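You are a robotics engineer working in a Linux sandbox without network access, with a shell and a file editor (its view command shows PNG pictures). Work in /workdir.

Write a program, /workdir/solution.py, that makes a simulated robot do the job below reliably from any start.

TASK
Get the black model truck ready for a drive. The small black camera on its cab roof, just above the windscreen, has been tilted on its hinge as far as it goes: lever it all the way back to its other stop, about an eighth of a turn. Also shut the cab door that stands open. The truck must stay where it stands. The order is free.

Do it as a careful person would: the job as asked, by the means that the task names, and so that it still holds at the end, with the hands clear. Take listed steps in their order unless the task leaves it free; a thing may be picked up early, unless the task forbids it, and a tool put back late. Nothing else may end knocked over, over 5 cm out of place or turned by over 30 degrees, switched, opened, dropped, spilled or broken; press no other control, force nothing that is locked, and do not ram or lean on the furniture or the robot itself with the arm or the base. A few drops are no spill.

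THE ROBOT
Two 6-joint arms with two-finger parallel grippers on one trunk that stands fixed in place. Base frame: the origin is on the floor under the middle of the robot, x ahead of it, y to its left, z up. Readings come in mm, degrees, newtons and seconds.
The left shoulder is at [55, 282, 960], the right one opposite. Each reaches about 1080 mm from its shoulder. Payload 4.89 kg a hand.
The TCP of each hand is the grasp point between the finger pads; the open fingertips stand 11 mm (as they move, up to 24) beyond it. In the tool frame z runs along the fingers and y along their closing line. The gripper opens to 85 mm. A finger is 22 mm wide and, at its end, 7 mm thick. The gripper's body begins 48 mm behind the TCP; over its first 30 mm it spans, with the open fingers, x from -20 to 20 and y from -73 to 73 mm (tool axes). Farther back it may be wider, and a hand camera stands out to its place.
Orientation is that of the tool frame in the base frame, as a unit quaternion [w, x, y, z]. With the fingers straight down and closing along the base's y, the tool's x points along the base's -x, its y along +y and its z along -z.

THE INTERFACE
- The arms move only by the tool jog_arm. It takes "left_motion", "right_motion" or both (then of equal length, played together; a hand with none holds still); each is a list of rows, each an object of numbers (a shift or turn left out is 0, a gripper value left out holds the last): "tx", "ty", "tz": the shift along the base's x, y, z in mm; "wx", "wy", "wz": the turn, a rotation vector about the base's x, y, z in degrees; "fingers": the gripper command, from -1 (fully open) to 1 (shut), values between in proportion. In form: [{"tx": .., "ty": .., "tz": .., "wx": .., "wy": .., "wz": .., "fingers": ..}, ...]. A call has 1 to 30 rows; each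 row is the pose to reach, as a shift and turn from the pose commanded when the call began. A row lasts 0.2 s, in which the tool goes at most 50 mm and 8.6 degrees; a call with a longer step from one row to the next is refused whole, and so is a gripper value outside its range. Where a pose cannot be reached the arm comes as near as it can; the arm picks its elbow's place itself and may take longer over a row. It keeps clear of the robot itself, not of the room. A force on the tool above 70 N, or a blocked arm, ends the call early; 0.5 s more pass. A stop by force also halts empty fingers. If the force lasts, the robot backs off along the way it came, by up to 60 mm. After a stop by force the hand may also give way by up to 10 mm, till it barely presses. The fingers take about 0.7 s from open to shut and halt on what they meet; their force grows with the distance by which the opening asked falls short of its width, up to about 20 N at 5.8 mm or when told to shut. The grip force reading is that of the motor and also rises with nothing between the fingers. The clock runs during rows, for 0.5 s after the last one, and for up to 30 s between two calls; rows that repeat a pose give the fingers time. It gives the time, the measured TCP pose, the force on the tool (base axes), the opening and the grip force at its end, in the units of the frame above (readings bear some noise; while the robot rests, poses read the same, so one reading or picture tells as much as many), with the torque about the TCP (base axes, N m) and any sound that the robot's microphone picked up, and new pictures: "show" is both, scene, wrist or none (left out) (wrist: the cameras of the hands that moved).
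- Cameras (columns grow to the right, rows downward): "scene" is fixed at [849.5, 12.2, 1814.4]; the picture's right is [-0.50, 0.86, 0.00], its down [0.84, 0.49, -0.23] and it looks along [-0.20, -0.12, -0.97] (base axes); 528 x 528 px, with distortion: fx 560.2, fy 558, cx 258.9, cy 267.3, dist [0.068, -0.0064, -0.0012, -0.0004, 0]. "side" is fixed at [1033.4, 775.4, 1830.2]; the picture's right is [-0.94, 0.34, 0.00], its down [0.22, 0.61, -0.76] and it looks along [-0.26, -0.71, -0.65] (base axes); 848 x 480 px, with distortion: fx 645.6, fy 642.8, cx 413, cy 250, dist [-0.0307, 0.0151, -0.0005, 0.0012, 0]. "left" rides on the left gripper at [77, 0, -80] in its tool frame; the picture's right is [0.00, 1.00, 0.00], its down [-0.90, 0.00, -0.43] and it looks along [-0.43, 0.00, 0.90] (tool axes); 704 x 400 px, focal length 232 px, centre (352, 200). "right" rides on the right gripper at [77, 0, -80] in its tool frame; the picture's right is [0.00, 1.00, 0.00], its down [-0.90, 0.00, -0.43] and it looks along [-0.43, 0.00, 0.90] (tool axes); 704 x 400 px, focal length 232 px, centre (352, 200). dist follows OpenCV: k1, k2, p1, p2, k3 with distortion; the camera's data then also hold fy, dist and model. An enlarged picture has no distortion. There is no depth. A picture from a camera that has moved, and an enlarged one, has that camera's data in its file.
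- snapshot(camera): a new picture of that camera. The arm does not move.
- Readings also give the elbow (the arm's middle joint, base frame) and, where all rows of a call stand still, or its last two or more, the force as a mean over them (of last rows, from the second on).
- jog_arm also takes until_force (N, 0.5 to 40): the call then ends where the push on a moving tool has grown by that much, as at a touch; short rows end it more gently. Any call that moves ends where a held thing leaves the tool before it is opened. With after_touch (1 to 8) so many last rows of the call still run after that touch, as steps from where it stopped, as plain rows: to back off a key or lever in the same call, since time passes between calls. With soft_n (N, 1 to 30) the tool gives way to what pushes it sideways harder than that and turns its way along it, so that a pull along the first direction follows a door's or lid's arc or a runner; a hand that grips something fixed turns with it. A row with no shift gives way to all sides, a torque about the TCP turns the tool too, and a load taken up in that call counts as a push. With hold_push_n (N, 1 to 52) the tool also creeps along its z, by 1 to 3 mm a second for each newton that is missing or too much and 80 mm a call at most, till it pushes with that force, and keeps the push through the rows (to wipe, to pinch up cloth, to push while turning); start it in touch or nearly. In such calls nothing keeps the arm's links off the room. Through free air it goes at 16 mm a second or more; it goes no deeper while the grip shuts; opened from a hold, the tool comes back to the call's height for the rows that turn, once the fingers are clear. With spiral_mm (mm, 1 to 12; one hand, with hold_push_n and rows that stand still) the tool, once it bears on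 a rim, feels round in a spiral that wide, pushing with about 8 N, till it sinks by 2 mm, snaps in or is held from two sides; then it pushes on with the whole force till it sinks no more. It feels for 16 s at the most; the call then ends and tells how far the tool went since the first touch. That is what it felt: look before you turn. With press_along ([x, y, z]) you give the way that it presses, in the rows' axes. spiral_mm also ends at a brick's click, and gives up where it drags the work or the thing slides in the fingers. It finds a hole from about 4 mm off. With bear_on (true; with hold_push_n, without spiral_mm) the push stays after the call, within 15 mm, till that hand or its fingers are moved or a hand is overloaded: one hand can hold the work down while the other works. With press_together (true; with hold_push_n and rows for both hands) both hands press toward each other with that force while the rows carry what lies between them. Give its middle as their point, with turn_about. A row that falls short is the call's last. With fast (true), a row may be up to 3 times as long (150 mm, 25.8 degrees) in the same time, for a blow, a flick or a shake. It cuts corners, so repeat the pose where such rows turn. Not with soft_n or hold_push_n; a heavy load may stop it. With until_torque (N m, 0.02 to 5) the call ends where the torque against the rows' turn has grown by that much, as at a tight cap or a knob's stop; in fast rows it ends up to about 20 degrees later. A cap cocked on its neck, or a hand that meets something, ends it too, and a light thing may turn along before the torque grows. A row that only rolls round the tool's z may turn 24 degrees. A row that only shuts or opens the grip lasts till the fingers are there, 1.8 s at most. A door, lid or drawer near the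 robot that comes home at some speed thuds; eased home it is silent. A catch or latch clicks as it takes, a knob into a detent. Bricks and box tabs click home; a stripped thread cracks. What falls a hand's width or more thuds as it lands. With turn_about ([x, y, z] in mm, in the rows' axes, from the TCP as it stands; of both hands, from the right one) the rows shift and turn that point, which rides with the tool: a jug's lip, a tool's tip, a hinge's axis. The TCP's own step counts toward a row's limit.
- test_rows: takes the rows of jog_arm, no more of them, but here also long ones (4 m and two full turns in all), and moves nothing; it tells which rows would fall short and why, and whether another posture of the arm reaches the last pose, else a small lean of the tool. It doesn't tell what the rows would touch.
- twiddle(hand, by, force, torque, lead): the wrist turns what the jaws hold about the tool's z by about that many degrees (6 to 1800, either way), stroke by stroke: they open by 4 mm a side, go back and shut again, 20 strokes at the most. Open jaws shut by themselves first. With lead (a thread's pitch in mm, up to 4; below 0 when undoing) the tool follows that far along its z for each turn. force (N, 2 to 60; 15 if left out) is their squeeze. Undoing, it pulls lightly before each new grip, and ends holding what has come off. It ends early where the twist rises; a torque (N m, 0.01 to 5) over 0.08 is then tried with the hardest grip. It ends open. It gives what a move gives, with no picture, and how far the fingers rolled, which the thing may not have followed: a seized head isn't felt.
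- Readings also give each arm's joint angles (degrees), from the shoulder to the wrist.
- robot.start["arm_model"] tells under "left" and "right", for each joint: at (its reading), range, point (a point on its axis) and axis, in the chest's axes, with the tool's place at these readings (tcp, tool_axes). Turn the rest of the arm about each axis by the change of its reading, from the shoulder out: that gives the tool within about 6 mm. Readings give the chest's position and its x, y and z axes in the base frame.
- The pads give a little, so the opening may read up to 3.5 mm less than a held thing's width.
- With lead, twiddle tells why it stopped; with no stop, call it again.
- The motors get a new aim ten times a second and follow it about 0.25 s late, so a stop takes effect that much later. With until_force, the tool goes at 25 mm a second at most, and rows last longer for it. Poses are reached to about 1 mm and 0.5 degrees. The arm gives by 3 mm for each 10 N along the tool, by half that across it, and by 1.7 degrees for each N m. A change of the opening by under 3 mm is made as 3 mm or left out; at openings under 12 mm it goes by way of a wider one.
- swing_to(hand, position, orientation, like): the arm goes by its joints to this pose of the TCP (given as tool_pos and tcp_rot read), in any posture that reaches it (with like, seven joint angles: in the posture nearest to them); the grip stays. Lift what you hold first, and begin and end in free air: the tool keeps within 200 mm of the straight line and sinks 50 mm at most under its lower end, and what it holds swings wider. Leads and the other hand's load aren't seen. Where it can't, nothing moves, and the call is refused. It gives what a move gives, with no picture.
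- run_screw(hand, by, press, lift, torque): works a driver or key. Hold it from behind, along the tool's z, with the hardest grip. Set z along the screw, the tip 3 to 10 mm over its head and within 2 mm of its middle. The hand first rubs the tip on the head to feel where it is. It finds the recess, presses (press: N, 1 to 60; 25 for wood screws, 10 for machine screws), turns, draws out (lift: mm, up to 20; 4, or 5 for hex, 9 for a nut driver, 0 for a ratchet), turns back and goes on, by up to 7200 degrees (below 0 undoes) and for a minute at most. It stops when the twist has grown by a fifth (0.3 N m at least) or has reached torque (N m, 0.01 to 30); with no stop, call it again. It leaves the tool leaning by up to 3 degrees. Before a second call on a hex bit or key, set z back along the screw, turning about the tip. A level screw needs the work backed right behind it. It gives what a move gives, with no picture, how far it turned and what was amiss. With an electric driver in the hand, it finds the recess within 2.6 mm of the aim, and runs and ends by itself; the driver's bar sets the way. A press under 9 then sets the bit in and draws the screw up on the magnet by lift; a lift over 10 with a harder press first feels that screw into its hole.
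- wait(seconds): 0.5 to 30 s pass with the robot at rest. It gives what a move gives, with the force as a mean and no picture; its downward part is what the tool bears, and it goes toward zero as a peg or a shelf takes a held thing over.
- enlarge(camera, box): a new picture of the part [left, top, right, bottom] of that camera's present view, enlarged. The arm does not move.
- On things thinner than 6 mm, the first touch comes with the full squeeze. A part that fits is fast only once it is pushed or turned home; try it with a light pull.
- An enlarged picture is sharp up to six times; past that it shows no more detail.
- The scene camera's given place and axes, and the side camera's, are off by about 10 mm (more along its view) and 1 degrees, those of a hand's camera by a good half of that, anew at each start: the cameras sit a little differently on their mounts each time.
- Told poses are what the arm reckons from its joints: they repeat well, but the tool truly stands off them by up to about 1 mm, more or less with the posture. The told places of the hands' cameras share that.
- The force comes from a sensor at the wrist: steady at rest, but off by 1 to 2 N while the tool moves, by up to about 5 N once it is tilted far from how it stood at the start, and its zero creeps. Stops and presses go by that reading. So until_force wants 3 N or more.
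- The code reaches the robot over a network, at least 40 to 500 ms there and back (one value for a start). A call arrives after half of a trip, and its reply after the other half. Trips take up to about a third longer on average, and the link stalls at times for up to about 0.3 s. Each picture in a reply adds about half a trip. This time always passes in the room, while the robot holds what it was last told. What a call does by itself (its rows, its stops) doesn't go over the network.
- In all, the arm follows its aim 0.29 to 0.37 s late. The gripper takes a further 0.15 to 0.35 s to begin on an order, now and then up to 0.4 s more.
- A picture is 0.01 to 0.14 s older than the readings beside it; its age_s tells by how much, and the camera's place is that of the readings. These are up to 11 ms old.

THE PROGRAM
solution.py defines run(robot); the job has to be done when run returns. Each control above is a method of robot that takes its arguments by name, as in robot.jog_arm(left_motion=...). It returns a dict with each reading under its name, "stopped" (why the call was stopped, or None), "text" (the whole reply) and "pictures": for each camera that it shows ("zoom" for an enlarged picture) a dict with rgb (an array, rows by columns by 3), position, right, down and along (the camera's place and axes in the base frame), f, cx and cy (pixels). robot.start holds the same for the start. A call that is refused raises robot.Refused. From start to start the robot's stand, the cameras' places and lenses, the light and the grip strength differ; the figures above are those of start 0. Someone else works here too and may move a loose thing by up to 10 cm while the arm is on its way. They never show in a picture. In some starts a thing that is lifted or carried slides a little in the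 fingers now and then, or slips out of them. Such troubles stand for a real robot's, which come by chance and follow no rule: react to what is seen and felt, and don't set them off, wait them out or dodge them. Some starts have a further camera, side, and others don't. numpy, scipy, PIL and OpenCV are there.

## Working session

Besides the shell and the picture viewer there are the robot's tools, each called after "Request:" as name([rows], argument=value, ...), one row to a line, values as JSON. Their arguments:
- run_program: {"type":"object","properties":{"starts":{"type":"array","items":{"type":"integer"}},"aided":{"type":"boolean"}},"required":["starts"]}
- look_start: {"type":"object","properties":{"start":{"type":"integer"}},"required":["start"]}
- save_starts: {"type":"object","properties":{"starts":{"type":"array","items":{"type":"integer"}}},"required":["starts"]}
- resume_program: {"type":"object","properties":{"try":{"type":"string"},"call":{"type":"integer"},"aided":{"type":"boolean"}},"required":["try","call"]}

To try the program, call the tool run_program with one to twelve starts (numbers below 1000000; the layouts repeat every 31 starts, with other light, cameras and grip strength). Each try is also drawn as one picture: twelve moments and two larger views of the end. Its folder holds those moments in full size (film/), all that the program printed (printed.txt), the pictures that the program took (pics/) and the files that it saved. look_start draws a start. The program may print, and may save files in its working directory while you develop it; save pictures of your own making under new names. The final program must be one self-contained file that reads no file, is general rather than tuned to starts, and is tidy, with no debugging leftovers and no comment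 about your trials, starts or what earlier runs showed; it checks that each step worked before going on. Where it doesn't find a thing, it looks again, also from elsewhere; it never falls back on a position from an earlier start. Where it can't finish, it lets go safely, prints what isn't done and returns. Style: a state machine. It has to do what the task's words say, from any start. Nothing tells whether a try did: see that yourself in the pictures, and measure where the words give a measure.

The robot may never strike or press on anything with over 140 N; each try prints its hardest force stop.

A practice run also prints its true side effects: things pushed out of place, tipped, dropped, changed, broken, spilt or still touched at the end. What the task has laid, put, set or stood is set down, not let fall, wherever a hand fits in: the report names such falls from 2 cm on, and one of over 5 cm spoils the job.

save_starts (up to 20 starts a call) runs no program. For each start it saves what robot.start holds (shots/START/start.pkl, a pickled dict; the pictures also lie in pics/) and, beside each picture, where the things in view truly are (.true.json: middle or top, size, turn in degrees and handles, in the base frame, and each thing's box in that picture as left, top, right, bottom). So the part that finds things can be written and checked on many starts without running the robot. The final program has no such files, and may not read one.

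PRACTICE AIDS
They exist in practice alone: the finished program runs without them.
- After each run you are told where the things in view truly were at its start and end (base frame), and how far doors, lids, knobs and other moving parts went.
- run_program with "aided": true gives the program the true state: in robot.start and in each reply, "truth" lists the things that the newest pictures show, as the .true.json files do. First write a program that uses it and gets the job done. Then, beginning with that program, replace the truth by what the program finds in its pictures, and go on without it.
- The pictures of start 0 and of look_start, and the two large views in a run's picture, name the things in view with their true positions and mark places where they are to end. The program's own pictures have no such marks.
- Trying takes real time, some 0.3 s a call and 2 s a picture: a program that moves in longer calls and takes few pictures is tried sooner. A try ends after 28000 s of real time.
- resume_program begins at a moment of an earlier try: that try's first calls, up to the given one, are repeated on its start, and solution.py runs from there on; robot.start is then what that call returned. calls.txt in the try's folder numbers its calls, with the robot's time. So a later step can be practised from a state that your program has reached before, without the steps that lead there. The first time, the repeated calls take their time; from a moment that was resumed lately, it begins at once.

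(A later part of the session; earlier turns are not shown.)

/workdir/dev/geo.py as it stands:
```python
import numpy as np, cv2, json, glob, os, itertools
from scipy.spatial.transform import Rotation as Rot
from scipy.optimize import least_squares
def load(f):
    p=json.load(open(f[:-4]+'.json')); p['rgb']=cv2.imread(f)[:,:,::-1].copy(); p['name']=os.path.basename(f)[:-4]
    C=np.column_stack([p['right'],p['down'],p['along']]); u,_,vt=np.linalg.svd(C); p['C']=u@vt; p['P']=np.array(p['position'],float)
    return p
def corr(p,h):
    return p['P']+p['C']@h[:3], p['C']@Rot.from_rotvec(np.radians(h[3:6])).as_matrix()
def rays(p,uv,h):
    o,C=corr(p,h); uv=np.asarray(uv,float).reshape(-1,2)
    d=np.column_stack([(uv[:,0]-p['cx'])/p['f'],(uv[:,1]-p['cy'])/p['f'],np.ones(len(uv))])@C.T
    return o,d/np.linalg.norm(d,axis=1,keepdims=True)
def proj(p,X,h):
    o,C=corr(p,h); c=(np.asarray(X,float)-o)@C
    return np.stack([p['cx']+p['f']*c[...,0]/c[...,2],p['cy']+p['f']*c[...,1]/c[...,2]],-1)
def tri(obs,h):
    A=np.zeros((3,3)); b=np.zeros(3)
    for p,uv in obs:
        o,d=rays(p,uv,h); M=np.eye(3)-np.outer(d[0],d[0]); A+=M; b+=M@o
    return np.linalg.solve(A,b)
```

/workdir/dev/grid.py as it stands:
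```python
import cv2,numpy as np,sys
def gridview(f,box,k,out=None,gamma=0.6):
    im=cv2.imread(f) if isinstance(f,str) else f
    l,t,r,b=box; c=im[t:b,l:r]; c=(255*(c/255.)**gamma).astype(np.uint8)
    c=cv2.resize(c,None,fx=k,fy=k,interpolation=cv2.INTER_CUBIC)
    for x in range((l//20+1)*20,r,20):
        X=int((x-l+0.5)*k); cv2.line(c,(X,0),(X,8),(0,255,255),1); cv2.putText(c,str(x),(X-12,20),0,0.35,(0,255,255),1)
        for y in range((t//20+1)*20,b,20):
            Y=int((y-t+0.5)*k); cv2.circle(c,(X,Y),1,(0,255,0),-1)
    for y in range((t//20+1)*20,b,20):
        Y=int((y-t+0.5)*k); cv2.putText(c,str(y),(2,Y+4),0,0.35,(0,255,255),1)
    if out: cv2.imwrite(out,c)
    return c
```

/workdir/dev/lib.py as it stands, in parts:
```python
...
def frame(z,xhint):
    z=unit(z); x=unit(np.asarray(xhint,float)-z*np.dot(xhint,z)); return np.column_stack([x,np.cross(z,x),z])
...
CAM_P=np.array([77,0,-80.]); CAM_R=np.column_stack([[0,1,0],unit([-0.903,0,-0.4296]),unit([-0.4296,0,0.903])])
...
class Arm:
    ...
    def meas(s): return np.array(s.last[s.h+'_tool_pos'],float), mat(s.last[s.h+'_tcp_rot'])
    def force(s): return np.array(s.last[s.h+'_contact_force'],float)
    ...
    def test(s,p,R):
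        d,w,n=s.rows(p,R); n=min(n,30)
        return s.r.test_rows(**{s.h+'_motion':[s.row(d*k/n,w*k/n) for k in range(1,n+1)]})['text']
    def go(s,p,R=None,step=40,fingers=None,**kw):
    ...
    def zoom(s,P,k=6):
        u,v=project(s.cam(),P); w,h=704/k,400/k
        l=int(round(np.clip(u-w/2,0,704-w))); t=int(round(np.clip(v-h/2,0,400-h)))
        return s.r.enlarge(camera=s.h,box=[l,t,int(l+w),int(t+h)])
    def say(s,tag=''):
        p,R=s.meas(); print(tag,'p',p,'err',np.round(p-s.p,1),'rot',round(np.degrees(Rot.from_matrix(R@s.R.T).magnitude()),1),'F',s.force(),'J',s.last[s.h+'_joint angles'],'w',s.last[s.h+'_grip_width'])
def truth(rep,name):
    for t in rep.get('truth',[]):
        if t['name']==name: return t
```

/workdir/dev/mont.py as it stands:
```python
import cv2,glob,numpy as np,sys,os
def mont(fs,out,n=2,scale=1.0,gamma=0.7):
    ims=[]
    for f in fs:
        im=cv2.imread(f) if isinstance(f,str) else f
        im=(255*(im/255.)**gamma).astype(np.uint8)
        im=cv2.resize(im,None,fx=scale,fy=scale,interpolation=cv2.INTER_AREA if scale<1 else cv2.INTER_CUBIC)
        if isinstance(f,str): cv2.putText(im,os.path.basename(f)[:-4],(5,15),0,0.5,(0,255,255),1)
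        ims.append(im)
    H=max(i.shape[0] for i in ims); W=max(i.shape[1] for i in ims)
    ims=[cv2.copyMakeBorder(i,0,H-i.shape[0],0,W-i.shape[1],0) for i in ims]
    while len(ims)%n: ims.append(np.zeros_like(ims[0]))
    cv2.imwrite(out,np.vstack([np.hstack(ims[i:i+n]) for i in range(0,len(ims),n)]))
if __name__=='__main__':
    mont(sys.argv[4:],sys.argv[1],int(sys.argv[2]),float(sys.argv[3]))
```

View /workdir/m1.png

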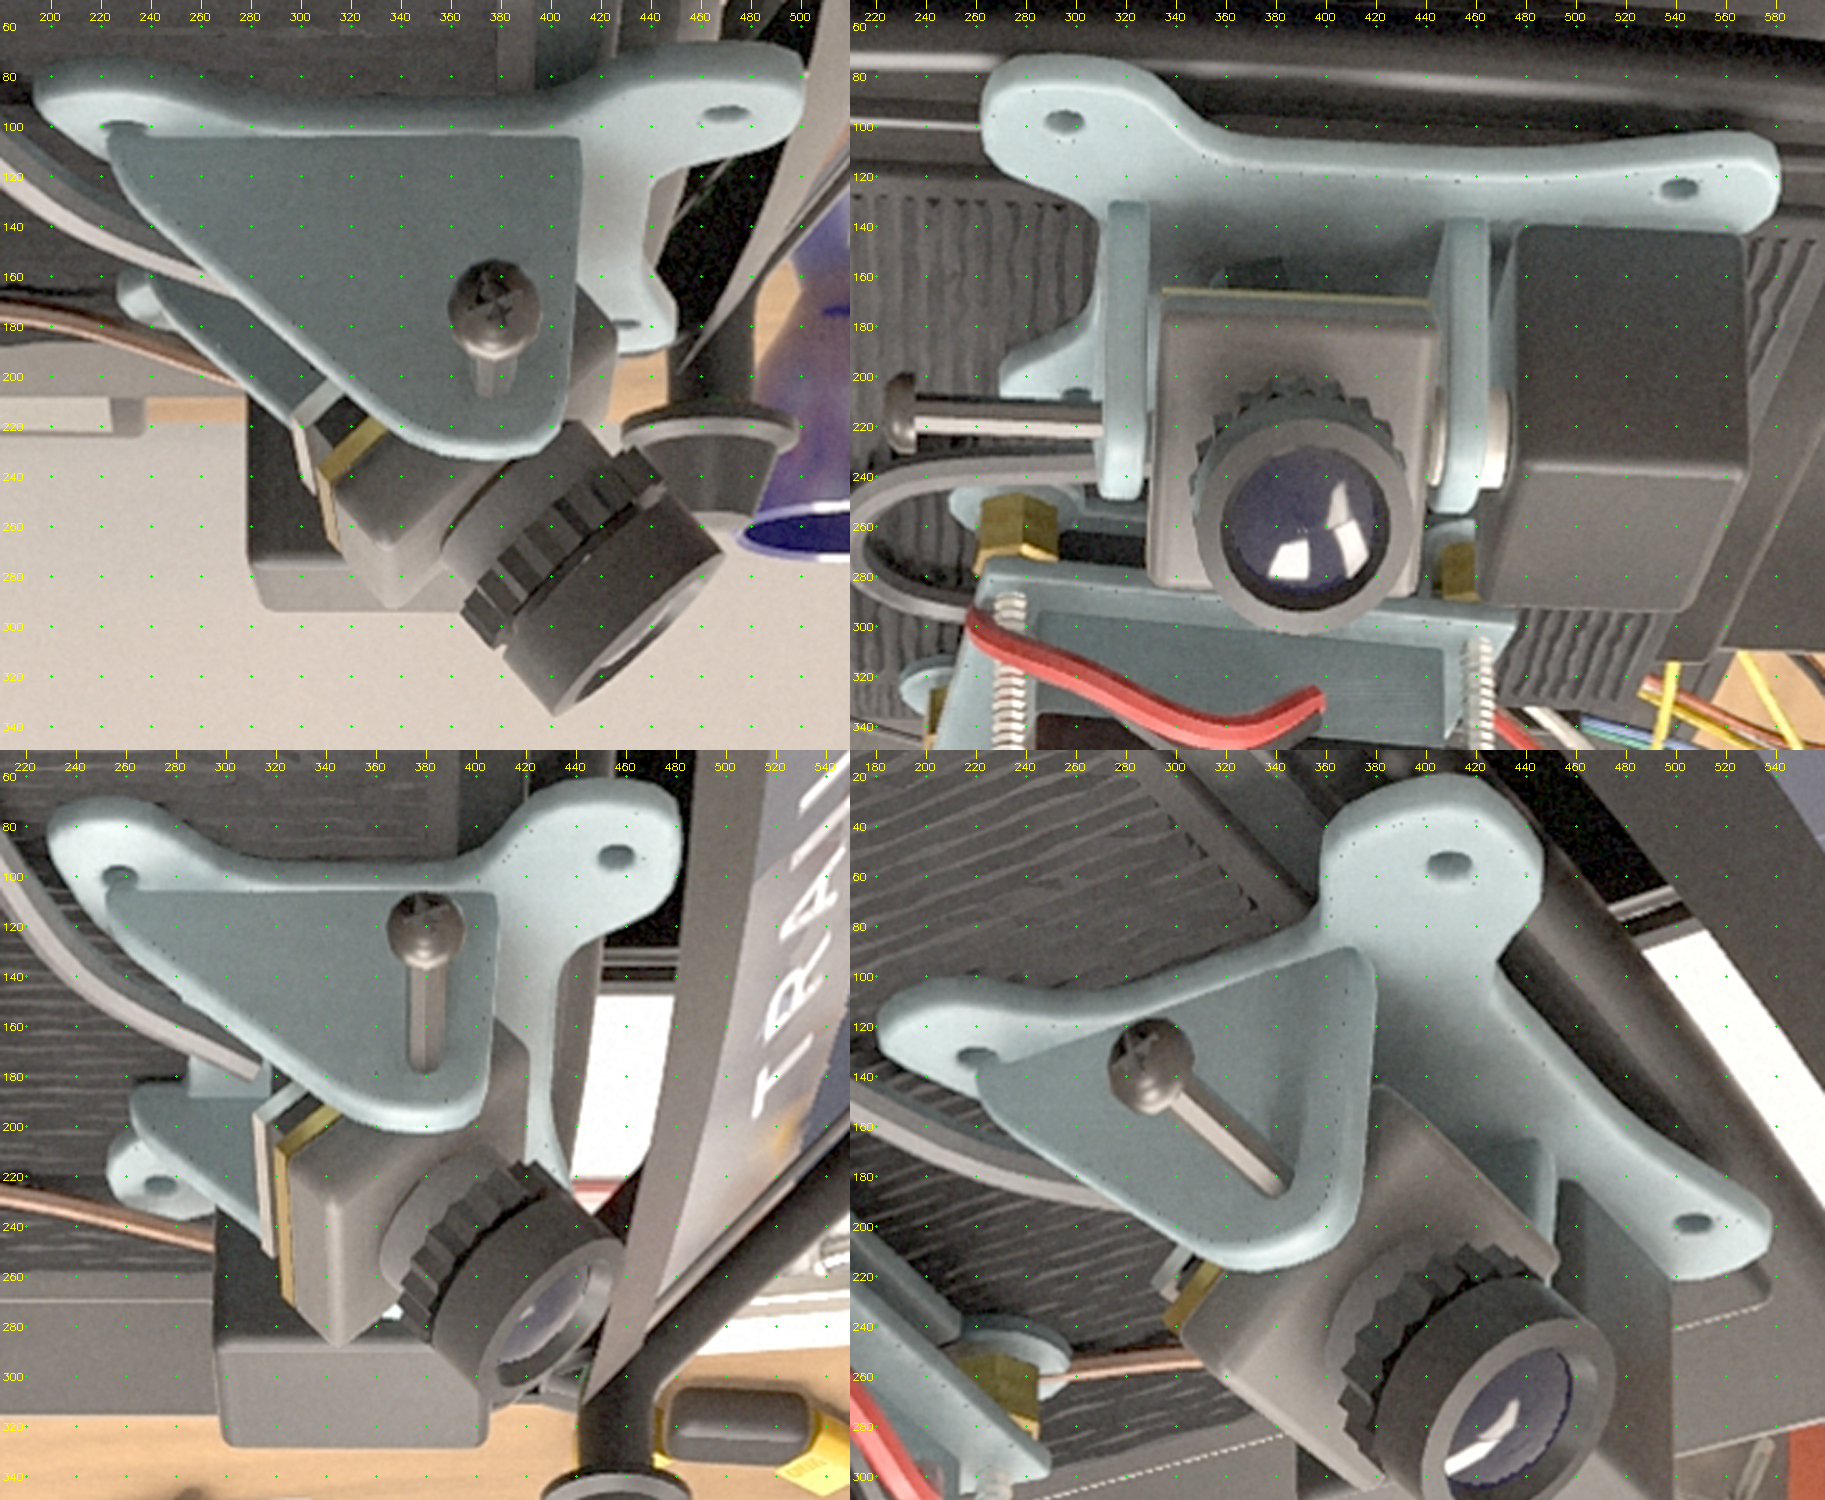

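```bash
cd /workdir/dev; cat > ba2.py <<'E'
from geo import *
d='/workdir/runs/004_start0/pics/'
Z={k:load(d+f'{k:03d}_zoom.png') for k in (4,8,12,15,19,22)}
pts={
'hole_fn':{4:(456,92),8:(469.5,95),12:(409,55.5),15:(341,71),19:(295.5,98),22:(486,108)},
'hole_ff':{8:(430,179),12:(506.5,198.5),15:(536,167),19:(541,124.5)},
'hole_rn':{4:(257,100.5),8:(230,100),12:(220,132),22:(283,68)},
'hole_rf':{4:(272,224),22:(230,196)},
'screw':{4:(380,121),8:(377,172),12:(290,137),15:(245,172),19:(231,214),22:(436,124)},
'lens':{8:(436,303),12:(437,277),19:(392,260),4:(430,274)},
'body_top_near':{4:(342,228),8:(321,256),12:(303,243)},
'body_top_far':{4:(344,287),8:(337,292),12:(381,305),19:(437,287)},
'cube_top_far_rear':{4:(298,327),8:(286,293),19:(547,292)},
'cube_top_far_front':{4:(403,327),19:(568,237)},
'cube_top_near_rear':{4:(296,287),8:(281,274),19:(462,289)},
'pcb_near':{4:(323,210),8:(309,241),12:(299,238)},
'pcb_far':{4:(325,270),8:(314,266)},
'screw_in':{4:(379,174),8:(377,203),12:(339,184),19:(311,217)},
}
good=['hole_fn','hole_ff','hole_rn','hole_rf','screw']
def res(h):
    r=[]
    for n in good:
        obs=[(Z[k],uv) for k,uv in pts[n].items()]; X=tri(obs,h)
        r+= [proj(p,X,h)-uv for p,uv in obs]
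    return np.concatenate(r+[h[:3]/5*3,h[3:]/0.5*3])
h=least_squares(res,np.zeros(6),loss='soft_l1',f_scale=2).x
print(np.round(h,2),np.round(res(h),1))
np.save('h0.npy',h)
for n in pts:
    obs=[(Z[k],uv) for k,uv in pts[n].items()]; X=tri(obs,h)
    print(n,np.round(X,1),np.round(X-[951,-9,935],1),np.round([np.linalg.norm(proj(p,X,h)-uv) for p,uv in obs],1))
E
python ba2.py
```

```text
[-1.91 -2.72 -2.1  -0.18 -0.48 -0.13] [-0.6  1.3  2.  -0.1 -0.4 -0.8 -0.8  1.4  0.1 -1.4 -0.6 -0.4 -0.   0.8
  0.1 -0.7 -0.6  0.9  0.4 -1.1 -0.7  1.4  0.4 -0.1  0.1 -0.3  0.4 -1.2
  0.   0.5  0.  -0.5 -1.4  1.6  1.4  2.3 -1.5 -2.  -0.1 -0.3  1.  -0.6
  0.8 -1.2 -1.1 -1.6 -1.3 -1.1 -2.9 -0.8]
hole_fn [938.8  -1.2 923.9] [-12.2   7.8 -11.1] [1.5 2.  0.9 1.6 1.4 0.7]
hole_ff [970.1  -4.1 924. ] [ 19.1   4.9 -11. ] [0.8 0.7 1.1 1.2]
hole_rn [940.6 -27.1 923.9] [-10.4 -18.1 -11.1] [1.5 0.4 0.3 1.2]
hole_rf [966.9 -26.7 924.3] [ 15.9 -17.7 -10.7] [0.5 0.5]
screw [931.1 -11.1 934.3] [-19.9  -2.1  -0.7] [2.1 2.7 2.5 0.3 1.2 1.4]
lens [950.9  -4.1 943.2] [-0.1  4.9  8.2] [1.2 0.9 2.7 3.2]
body_top_near [943.2 -16.6 939.9] [-7.8 -7.6  4.9] [9.1 6.6 5.7]
body_top_far [958.2 -15.7 940.6] [ 7.2 -6.7  5.6] [3.  0.6 2.4 2.7]
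cube_top_far_rear [974.6 -23.  937.3] [ 23.6 -14.    2.3] [2.5 1.5 1.5]
cube_top_far_front [973.9  -7.2 937.5] [22.9  1.8  2.5] [1.7 1.9]
cube_top_near_rear [962.7 -22.8 937.5] [ 11.7 -13.8   2.5] [1.  0.5 0.7]
pcb_near [944.3 -18.5 937.7] [-6.7 -9.5  2.7] [2.  2.7 1.3]
pcb_far [958.1 -18.5 937.6] [ 7.1 -9.5  2.6] [0.6 0.7]
screw_in [941.2 -11.1 934.5] [-9.8 -2.1 -0.5] [1.8 0.8 2.1 0.8]
```

```bash
cd /workdir; cat dev/lib.py > solution.py; cat >> solution.py <<'E'
def Rx(a): return Rot.from_euler('x',a,degrees=True).as_matrix()
def run(robot):
    piv=np.array(truth(robot.start,'truck camera')['pivot'])+[0,-1.5,-0.5]
    a=Arm(robot,'left')
    pit=np.radians(35); R0=frame([np.cos(pit),0,-np.sin(pit)],[0,1,0]); e=np.array([-3,-7,24.]); beta=15
    def pose(th,off=0):
        R=Rx(th-beta)@R0; c=piv+Rx(th)@np.array([1.0,11.2,6.2])+Rx(th-beta)@np.array([0,0,off])
        return c-R@e,R
    p,R=pose(48,25)
    print(a.test(p+[-60,0,70],R))
    a.go(p+[-60,0,70],R,fingers=1,show='wrist'); a.say()
    a.go(p,R,show='wrist'); a.say(); 
    robot.enlarge(camera='side',box=[240,300,380,390])
    a.zoom(piv,3)
    a.go(*pose(48,6),step=8,show='wrist'); a.say(); f0=a.force()
    robot.enlarge(camera='side',box=[240,300,380,390])
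    a.zoom(piv,5)
    for off in (4,2,1,0):
        r=a.go(*pose(48,off),show='wrist'); t=truth(r,'truck camera'); print(off,np.round(a.force()-f0,1),t and t['now'])
        if np.linalg.norm(a.force()-f0)>10: break
    for th in range(44,-30,-4):
        r=a.go(*pose(th),show='wrist'); t=truth(r,'truck camera'); print(th,np.round(a.force()-f0,1),t and (t['now'],t['pivot'],t['handles']),np.round(a.meas()[0]-a.p,1),r.get('sound'))
        if th in (24,): robot.enlarge(camera='side',box=[240,300,380,390]); a.zoom(piv,5)
        if np.linalg.norm(a.force()-f0)>12: break
    robot.enlarge(camera='side',box=[240,300,380,390]); a.zoom(piv,5)
    print(r['text'])
    a.go(*pose(th,25),step=10,show='wrist'); a.zoom(piv,5)
    a.go(a.p+[-30,0,60])
    for az,el,dist,bias in [(0,35,200,20),(0,15,170,20),(-30,30,170,20),(-60,35,190,20),(-85,30,190,20),(20,35,190,20)]:
        look=dirn(az,el); cp=piv-look*dist
        R=frame(dirn(az,el-bias+25.4),[0,0,-1]); p=cp-R@CAM_P
        a.go(p,R); a.zoom(piv,6)
def dirn(az,el):
    az,el=np.radians([az,el]); return np.array([np.cos(el)*np.cos(az),np.cos(el)*np.sin(az),-np.sin(el)])
E
```

```text
(no output)
```

Request:
run_program(starts=[0], aided=true)

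```text
start 0: the program ran to its end; ended at 63 s after 50 calls; force stops 0; side effects: none; picture: runs/005_start0/film.png
truly, at the start (base frame, mm): truck camera middle [951.0, -8.0, 938.0], turned to 48.0 degrees (shut 0.0, open 48.0); cab door middle [859.0, 4.0, 862.0], turned to 50.0 degrees (shut 0.0, open 65.0); front wheel middle [882.0, 72.0, 796.0], turned to 0.0 degrees (shut 0.0, open 360.0)
truly, at the end (base frame, mm): truck camera middle [951.0, -9.0, 936.0], turned to -0.0 degrees (shut 0.0, open 48.0); cab door middle [859.0, 1.0, 862.0], turned to 50.0 degrees (shut 0.0, open 65.0); video aerial middle [967.0, -54.0, 961.0], turned to 0.0 degrees (shut -50.0, open 50.0); cooling fan middle [950.0, -55.0, 946.0], turned to -0.0 degrees (shut 0.0, open 360.0); video lead middle [949.0, -92.0, 935.0], turned to 0.2 degrees (shut -50.0, open 50.0); video loom middle [937.0, -103.0, 898.0], turned to -0.0 degrees (shut -25.0, open 25.0); model truck middle [942.0, -64.0, 867.0], turned -90.0 degrees; jumper wires middle [1003.0, -119.0, 894.0], turned to -0.2 degrees (shut -50.0, open 50.0); motor lead middle [897.0, -117.0, 863.0], turned to -0.0 degrees (shut 0.0, open 60.0); cab door middle [1011.0, -10.0, 862.0], turned to 0.0 degrees (shut 0.0, open 65.0); battery socket middle [921.0, -146.0, 869.0], turned to 0.0 degrees (shut -25.0, open 0.0); receiver wires middle [1011.0, -155.0, 878.0], turned to -0.2 degrees (shut -30.0, open 30.0); looped wires middle [1030.0, -176.0, 894.0], turned to -0.5 degrees (shut -50.0, open 50.0); radio aerial middle [873.0, -179.0, 857.0], turned to 1.5 degrees (shut -45.0, open 3.0); front wheel middle [881.0, 70.0, 796.0], turned to -3.9 degrees (shut 0.0, open 360.0); rear wheel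 middle [881.0, -135.0, 796.0], turned to -3.9 degrees (shut 0.0, open 360.0)
truly, parts that move: truck camera turns from 0 (shut) to 48 (open) degrees: 48 at the start, -0 to 48 on the way, -0 at the end; cab door turns from 0 (shut) to 65 (open) degrees: 50 at the start, 50 to 50 on the way, 50 at the end; front wheel turns from 0 (shut) to 360 (open) degrees: 0 at the start, -3.9 to 0 on the way, -3.9 at the end; cab door turns from 0 (shut) to 65 (open) degrees: 50 at the start, 50 to 50 on the way, 50 at the end; video aerial turns from -50 (shut) to 50 (open) degrees: 0 at the start, 0 to 0 on the way, 0 at the end; cooling fan turns from 0 (shut) to 360 (open) degrees: 0 at the start, 0 to 0 on the way, -0 at the end; video lead turns from -50 (shut) to 50 (open) degrees: 0 at the start, 0 to 0.2 on the way, 0.2 at the end; video loom turns from -25 (shut) to 25 (open) degrees: -0 at the start, -0 to -0 on the way, -0 at the end
 (48.0, [951.0, -9.0, 935.0], [[951.0, -4.0, 942.0]]) [-0.5  0.6 -0.3] None
40 [ 0.2  1.1 -0.6] (48.0, [951.0, -9.0, 935.0], [[951.0, -4.0, 942.0]]) [-0.2  0.1  0.1] None
36 [-0.1  0.7  0. ] (47.5, [951.0, -9.0, 935.0], [[951.0, -4.0, 942.0]]) [ 0.1 -0.1  0.1] None
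32 [0.5 0.3 0.3] (45.7, [951.0, -9.0, 935.0], [[951.0, -4.0, 942.0]]) [-0.5  0.   0.1] None
28 [0.1 0.8 0.4] (43.5, [951.0, -9.0, 935.0], [[951.0, -3.0, 942.0]]) [-0.2  0.2  0.5] None
24 [0.6 1.2 0.8] (37.8, [951.0, -9.0, 935.0], [[951.0, -3.0, 941.0]]) [-0.9 -0.2 -0. ] None
20 [0.3 1.3 1.1] (33.5, [951.0, -9.0, 935.0], [[951.0, -2.0, 940.0]]) [-0.5 -0.2  0.2] None
16 [0.6 0.6 0.5] (24.8, [951.0, -9.0, 935.0], [[951.0, -2.0, 939.0]]) [-0.8  0.3 -0.2] None
12 [ 0.3  0.7 -0.1] (24.8, [951.0, -9.0, 935.0], [[951.0, -2.0, 939.0]]) [-0.1  0.3  0.6] None
8 [0.5 1.1 0.7] (21.7, [951.0, -9.0, 935.0], [[951.0, -1.0, 939.0]]) [ 0.2 -0.2  0.2] None
4 [0.4 1.4 0.7] (10.1, [951.0, -9.0, 935.0], [[951.0, -1.0, 937.0]]) [-0.7  0.6 -0.4] None
0 [1.1 0.2 0.7] (9.7, [951.0, -9.0, 935.0], [[951.0, -1.0, 937.0]]) [-0.4  0.5  0.5] None
-4 [0.4 0.8 0.9] (4.5, [951.0, -9.0, 935.0], [[951.0, -1.0, 936.0]]) [-0.9 -0.3  0.1] None
-8 [1.2 0.3 0.7] (3.2, [951.0, -9.0, 935.0], [[951.0, -1.0, 936.0]]) [-0.3 -0.3  0.6] None
-12 [1.1 0.7 2. ] (-0.0, [951.0, -10.0, 935.0], [[951.0, -1.0, 936.0]]) [-0.5  0.1  0.3] None
-16 [2.3 0.7 1.5] (-0.0, [951.0, -10.0, 935.0], [[951.0, -1.0, 936.0]]) [-0.6  0.5  0.3] None
-20 [2.4 1.5 2.7] (-0.0, [951.0, -11.0, 935.0], [[951.0, -2.0, 936.0]]) [-0.8  0.1  0.6] None
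-24 [2.3 0.8 2.3] (-0.0, [951.0, -11.0, 935.0], [[951.0, -2.0, 936.0]]) [-0.4  0.1  0.9] None
-28 [2.5 0.9 2.3] (-0.0, [951.0, -12.0, 935.0], [[951.0, -3.0, 936.0]]) [-0.4  0.2  0.5] None
t: 41.0
left_tool_pos: [936.0, 18.0, 947.4]
left_tcp_rot: [0.534, 0.464, 0.703, 0.072]
left_contact_force: [1.6, -0.5, 4.4]
left_moment: [0.13, 0.29, 0.05]
left_grip_width: 0.0
left_grip_force: 16.1
left_joint angles: [13.9, 59.1, 0.0, 65.0, 188.8, 79.3, -46.1]
left_elbow: [411.9, 324.9, 1177.9]
right_tool_pos: [509.7, -232.7, 1167.7]
right_tcp_rot: [0.0, 0.0, 1.0, 0.0]
right_contact_force: [0.4, -0.3, 0.1]
right_moment: [0.04, 0.06, 0.01]
right_grip_width: 85.3
right_grip_force: 0.1
right_joint angles: [6.6, -3.1, 0.0, 89.4, 86.3, 90.0, 6.6]
right_elbow: [37.0, -416.1, 1384.1]
left joints allow a turn about the tool's z of: [120.0, -220.0]
chest position: [-0.0, 0.2, 960.1]
chest axes: [[1.0, 0.0, 0.0], [0.0, 1.0, -0.0001], [0.0, 0.0001, 1.0]]
```

```bash
cd /workdir; head -14 runs/005_start0/printed.txt; ls runs/005_start0/pics/*zoom.png; python dev/mont.py m1.png 2 0.9 $(ls runs/005_start0/pics/*zoom.png | head -9); python dev/mont.py m2.png 2 1 $(ls runs/005_start0/pics/*zoom.png | tail -6)
```

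```text
every row is in reach
 p [ 875.9  -29.1 1055.4] err [-0.5  0.2 -0.5] rot 0.2 F [-1.3 -0.4  2.3] J [30.9, 56.4, 0.0, 48.1, 152.7, 133.7, -96.7] w 0.0
 p [935.7 -29.2 986.2] err [-0.7  0.1  0.3] rot 0.2 F [-1.  -0.2  2.3] J [28.8, 69.8, 0.0, 32.0, 151.3, 132.2, -98.6] w 0.0
 p [936.4 -18.7 970. ] err [0.  0.3 0. ] rot 0.2 F [-0.9 -1.4  2.1] J [28.1, 69.4, 0.0, 35.4, 154.9, 131.6, -99.3] w 0.0
4 [-0.1  1.2  0. ] 48.0
2 [-0.2  0.7 -0.5] 48.0
1 [ 0.   0.5 -0.4] 48.0
0 [-0.2  1.  -0.2] 48.0
44 [ 0.   0.8 -0.4] (48.0, [951.0, -9.0, 935.0], [[951.0, -4.0, 942.0]]) [-0.5  0.6 -0.3] None
40 [ 0.2  1.1 -0.6] (48.0, [951.0, -9.0, 935.0], [[951.0, -4.0, 942.0]]) [-0.2  0.1  0.1] None
36 [-0.1  0.7  0. ] (47.5, [951.0, -9.0, 935.0], [[951.0, -4.0, 942.0]]) [ 0.1 -0.1  0.1] None
32 [0.5 0.3 0.3] (45.7, [951.0, -9.0, 935.0], [[951.0, -4.0, 942.0]]) [-0.5  0.   0.1] None
28 [0.1 0.8 0.4] (43.5, [951.0, -9.0, 935.0], [[951.0, -3.0, 942.0]]) [-0.2  0.2  0.5] None
24 [0.6 1.2 0.8] (37.8, [951.0, -9.0, 935.0], [[951.0, -3.0, 941.0]]) [-0.9 -0.2 -0. ] None
runs/005_start0/pics/005_zoom.png
runs/005_start0/pics/006_zoom.png
runs/005_start0/pics/008_zoom.png
runs/005_start0/pics/009_zoom.png
runs/005_start0/pics/023_zoom.png
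runs/005_start0/pics/024_zoom.png
runs/005_start0/pics/041_zoom.png
runs/005_start0/pics/042_zoom.png
runs/005_start0/pics/044_zoom.png
runs/005_start0/pics/048_zoom.png
runs/005_start0/pics/050_zoom.png
runs/005_start0/pics/053_zoom.png
runs/005_start0/pics/055_zoom.png
runs/005_start0/pics/058_zoom.png
runs/005_start0/pics/060_zoom.png
```

View /workdir/m1.png

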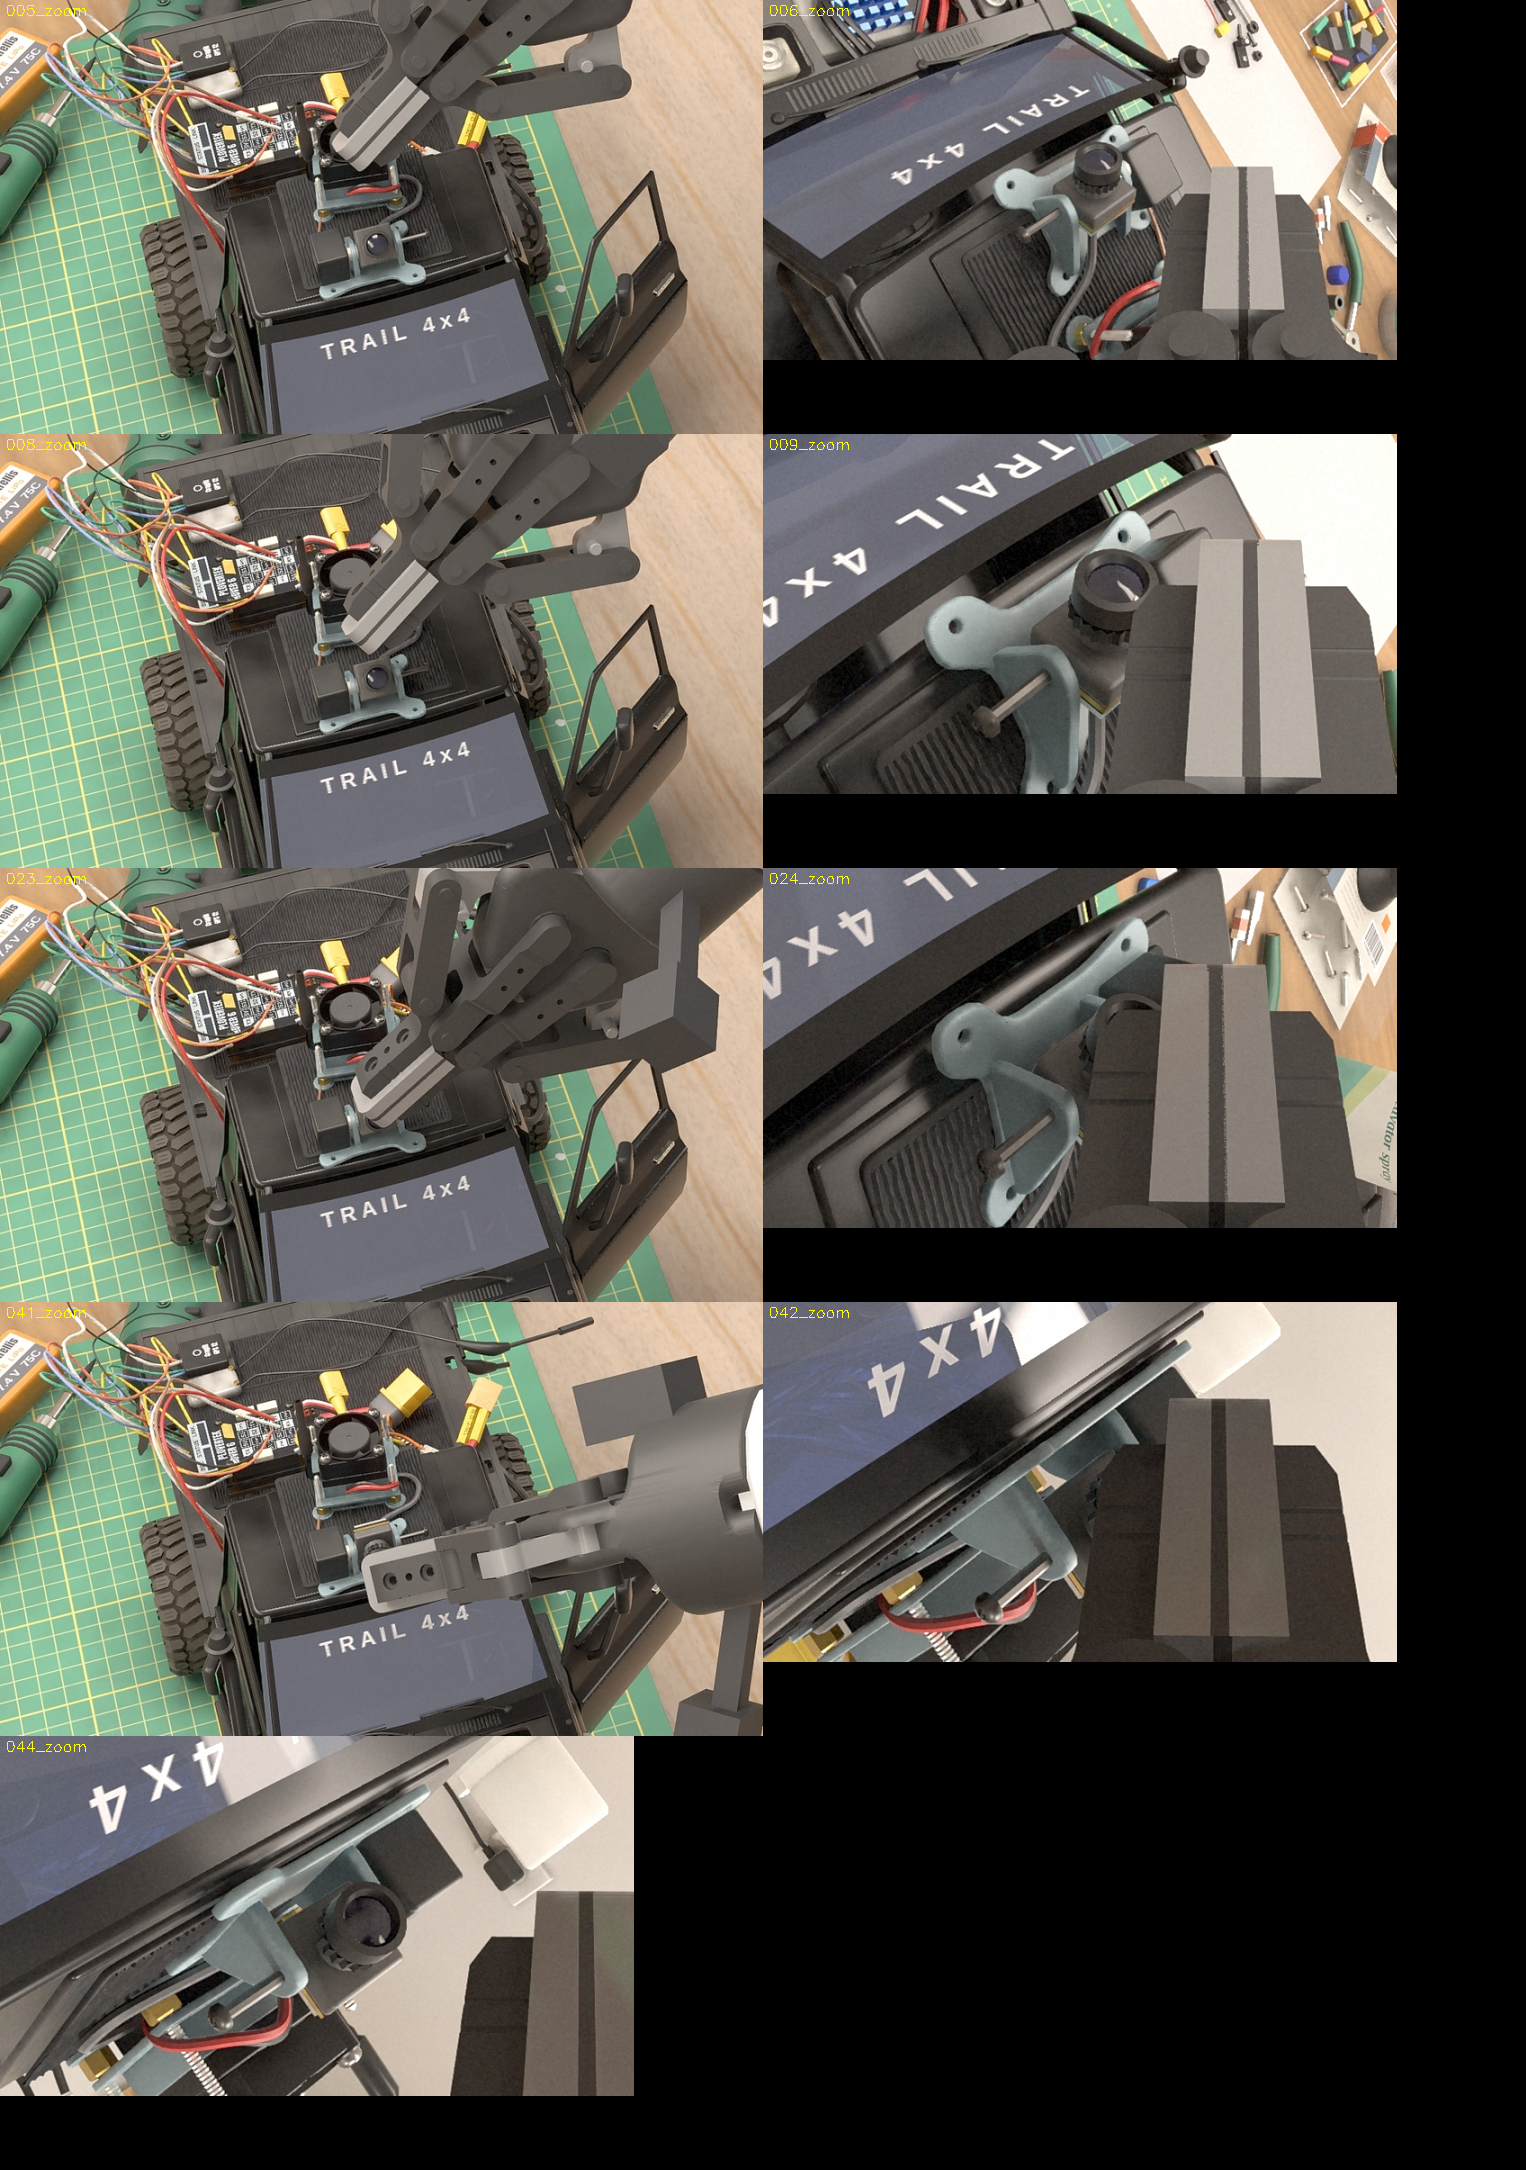

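View /workdir/m2.png

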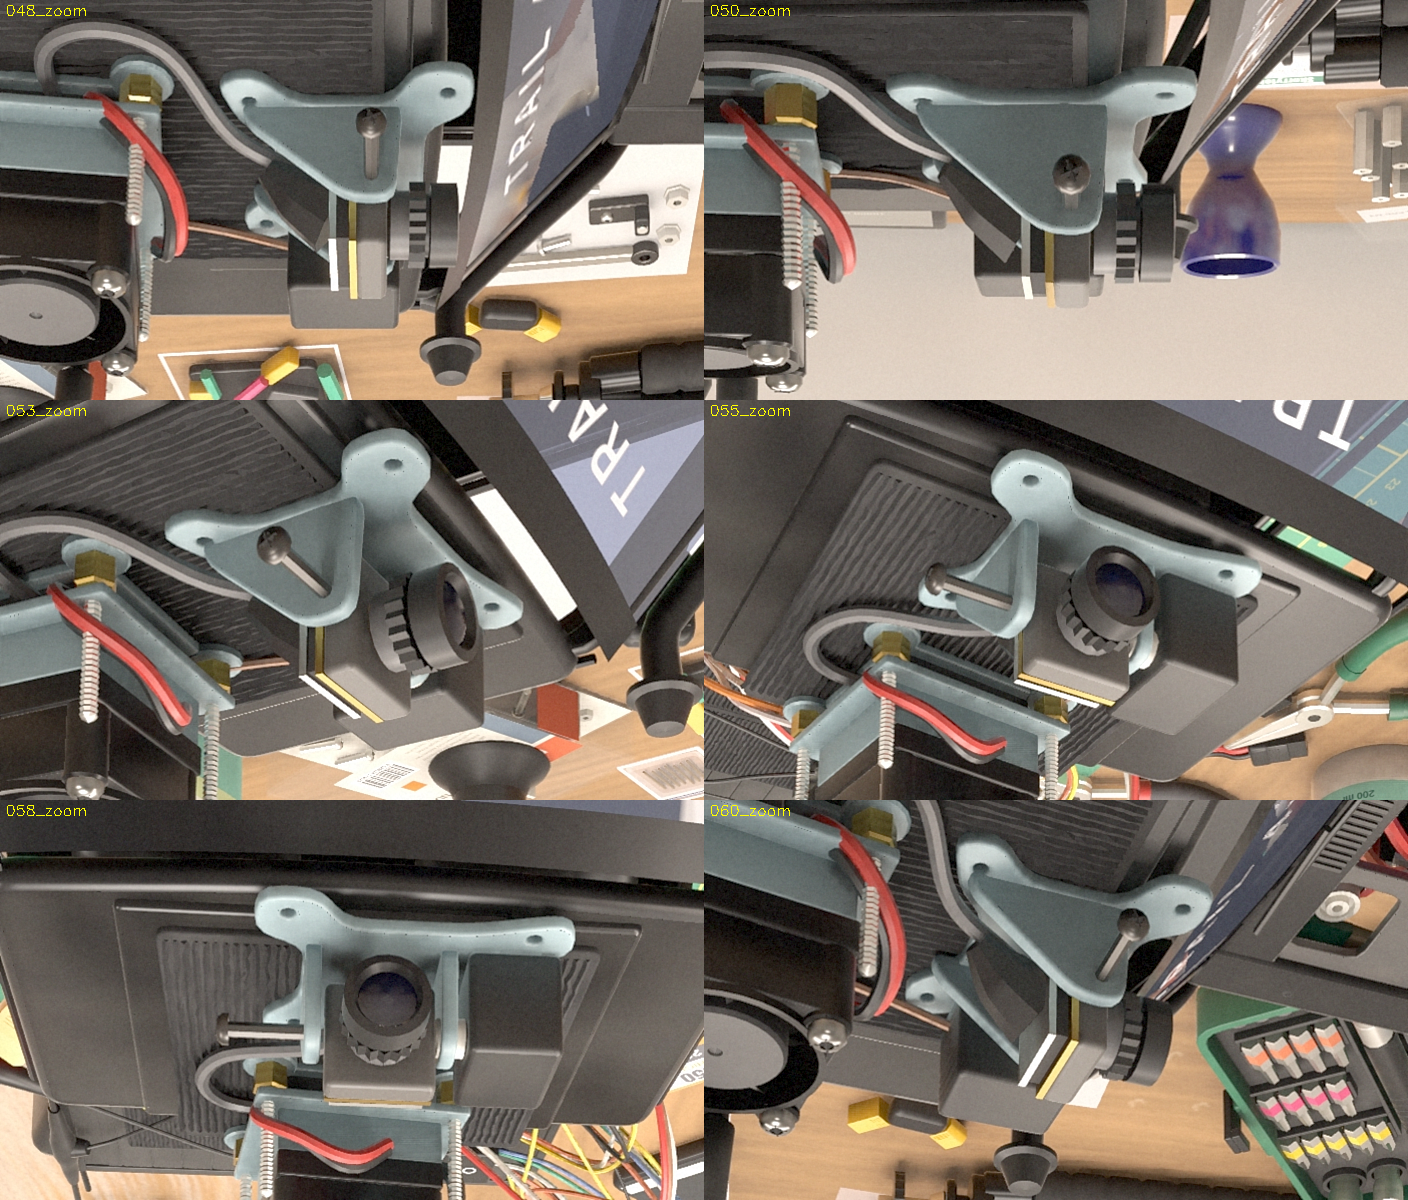

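```bash
cd /workdir/dev; python - <<'E'
from grid import *
d='/workdir/runs/005_start0/pics/'
a=gridview(d+'050_zoom.png',(180,50,520,350),2.5); b=gridview(d+'058_zoom.png',(210,50,600,350),2.5)
c=gridview(d+'048_zoom.png',(210,50,550,350),2.5); e=gridview(d+'055_zoom.png',(210,40,600,340),2.5)[:750]
cv2.imwrite('/workdir/m1.png',np.vstack([np.hstack([a,b]),np.hstack([c,e])]))
E
```

```text
(no output)
```

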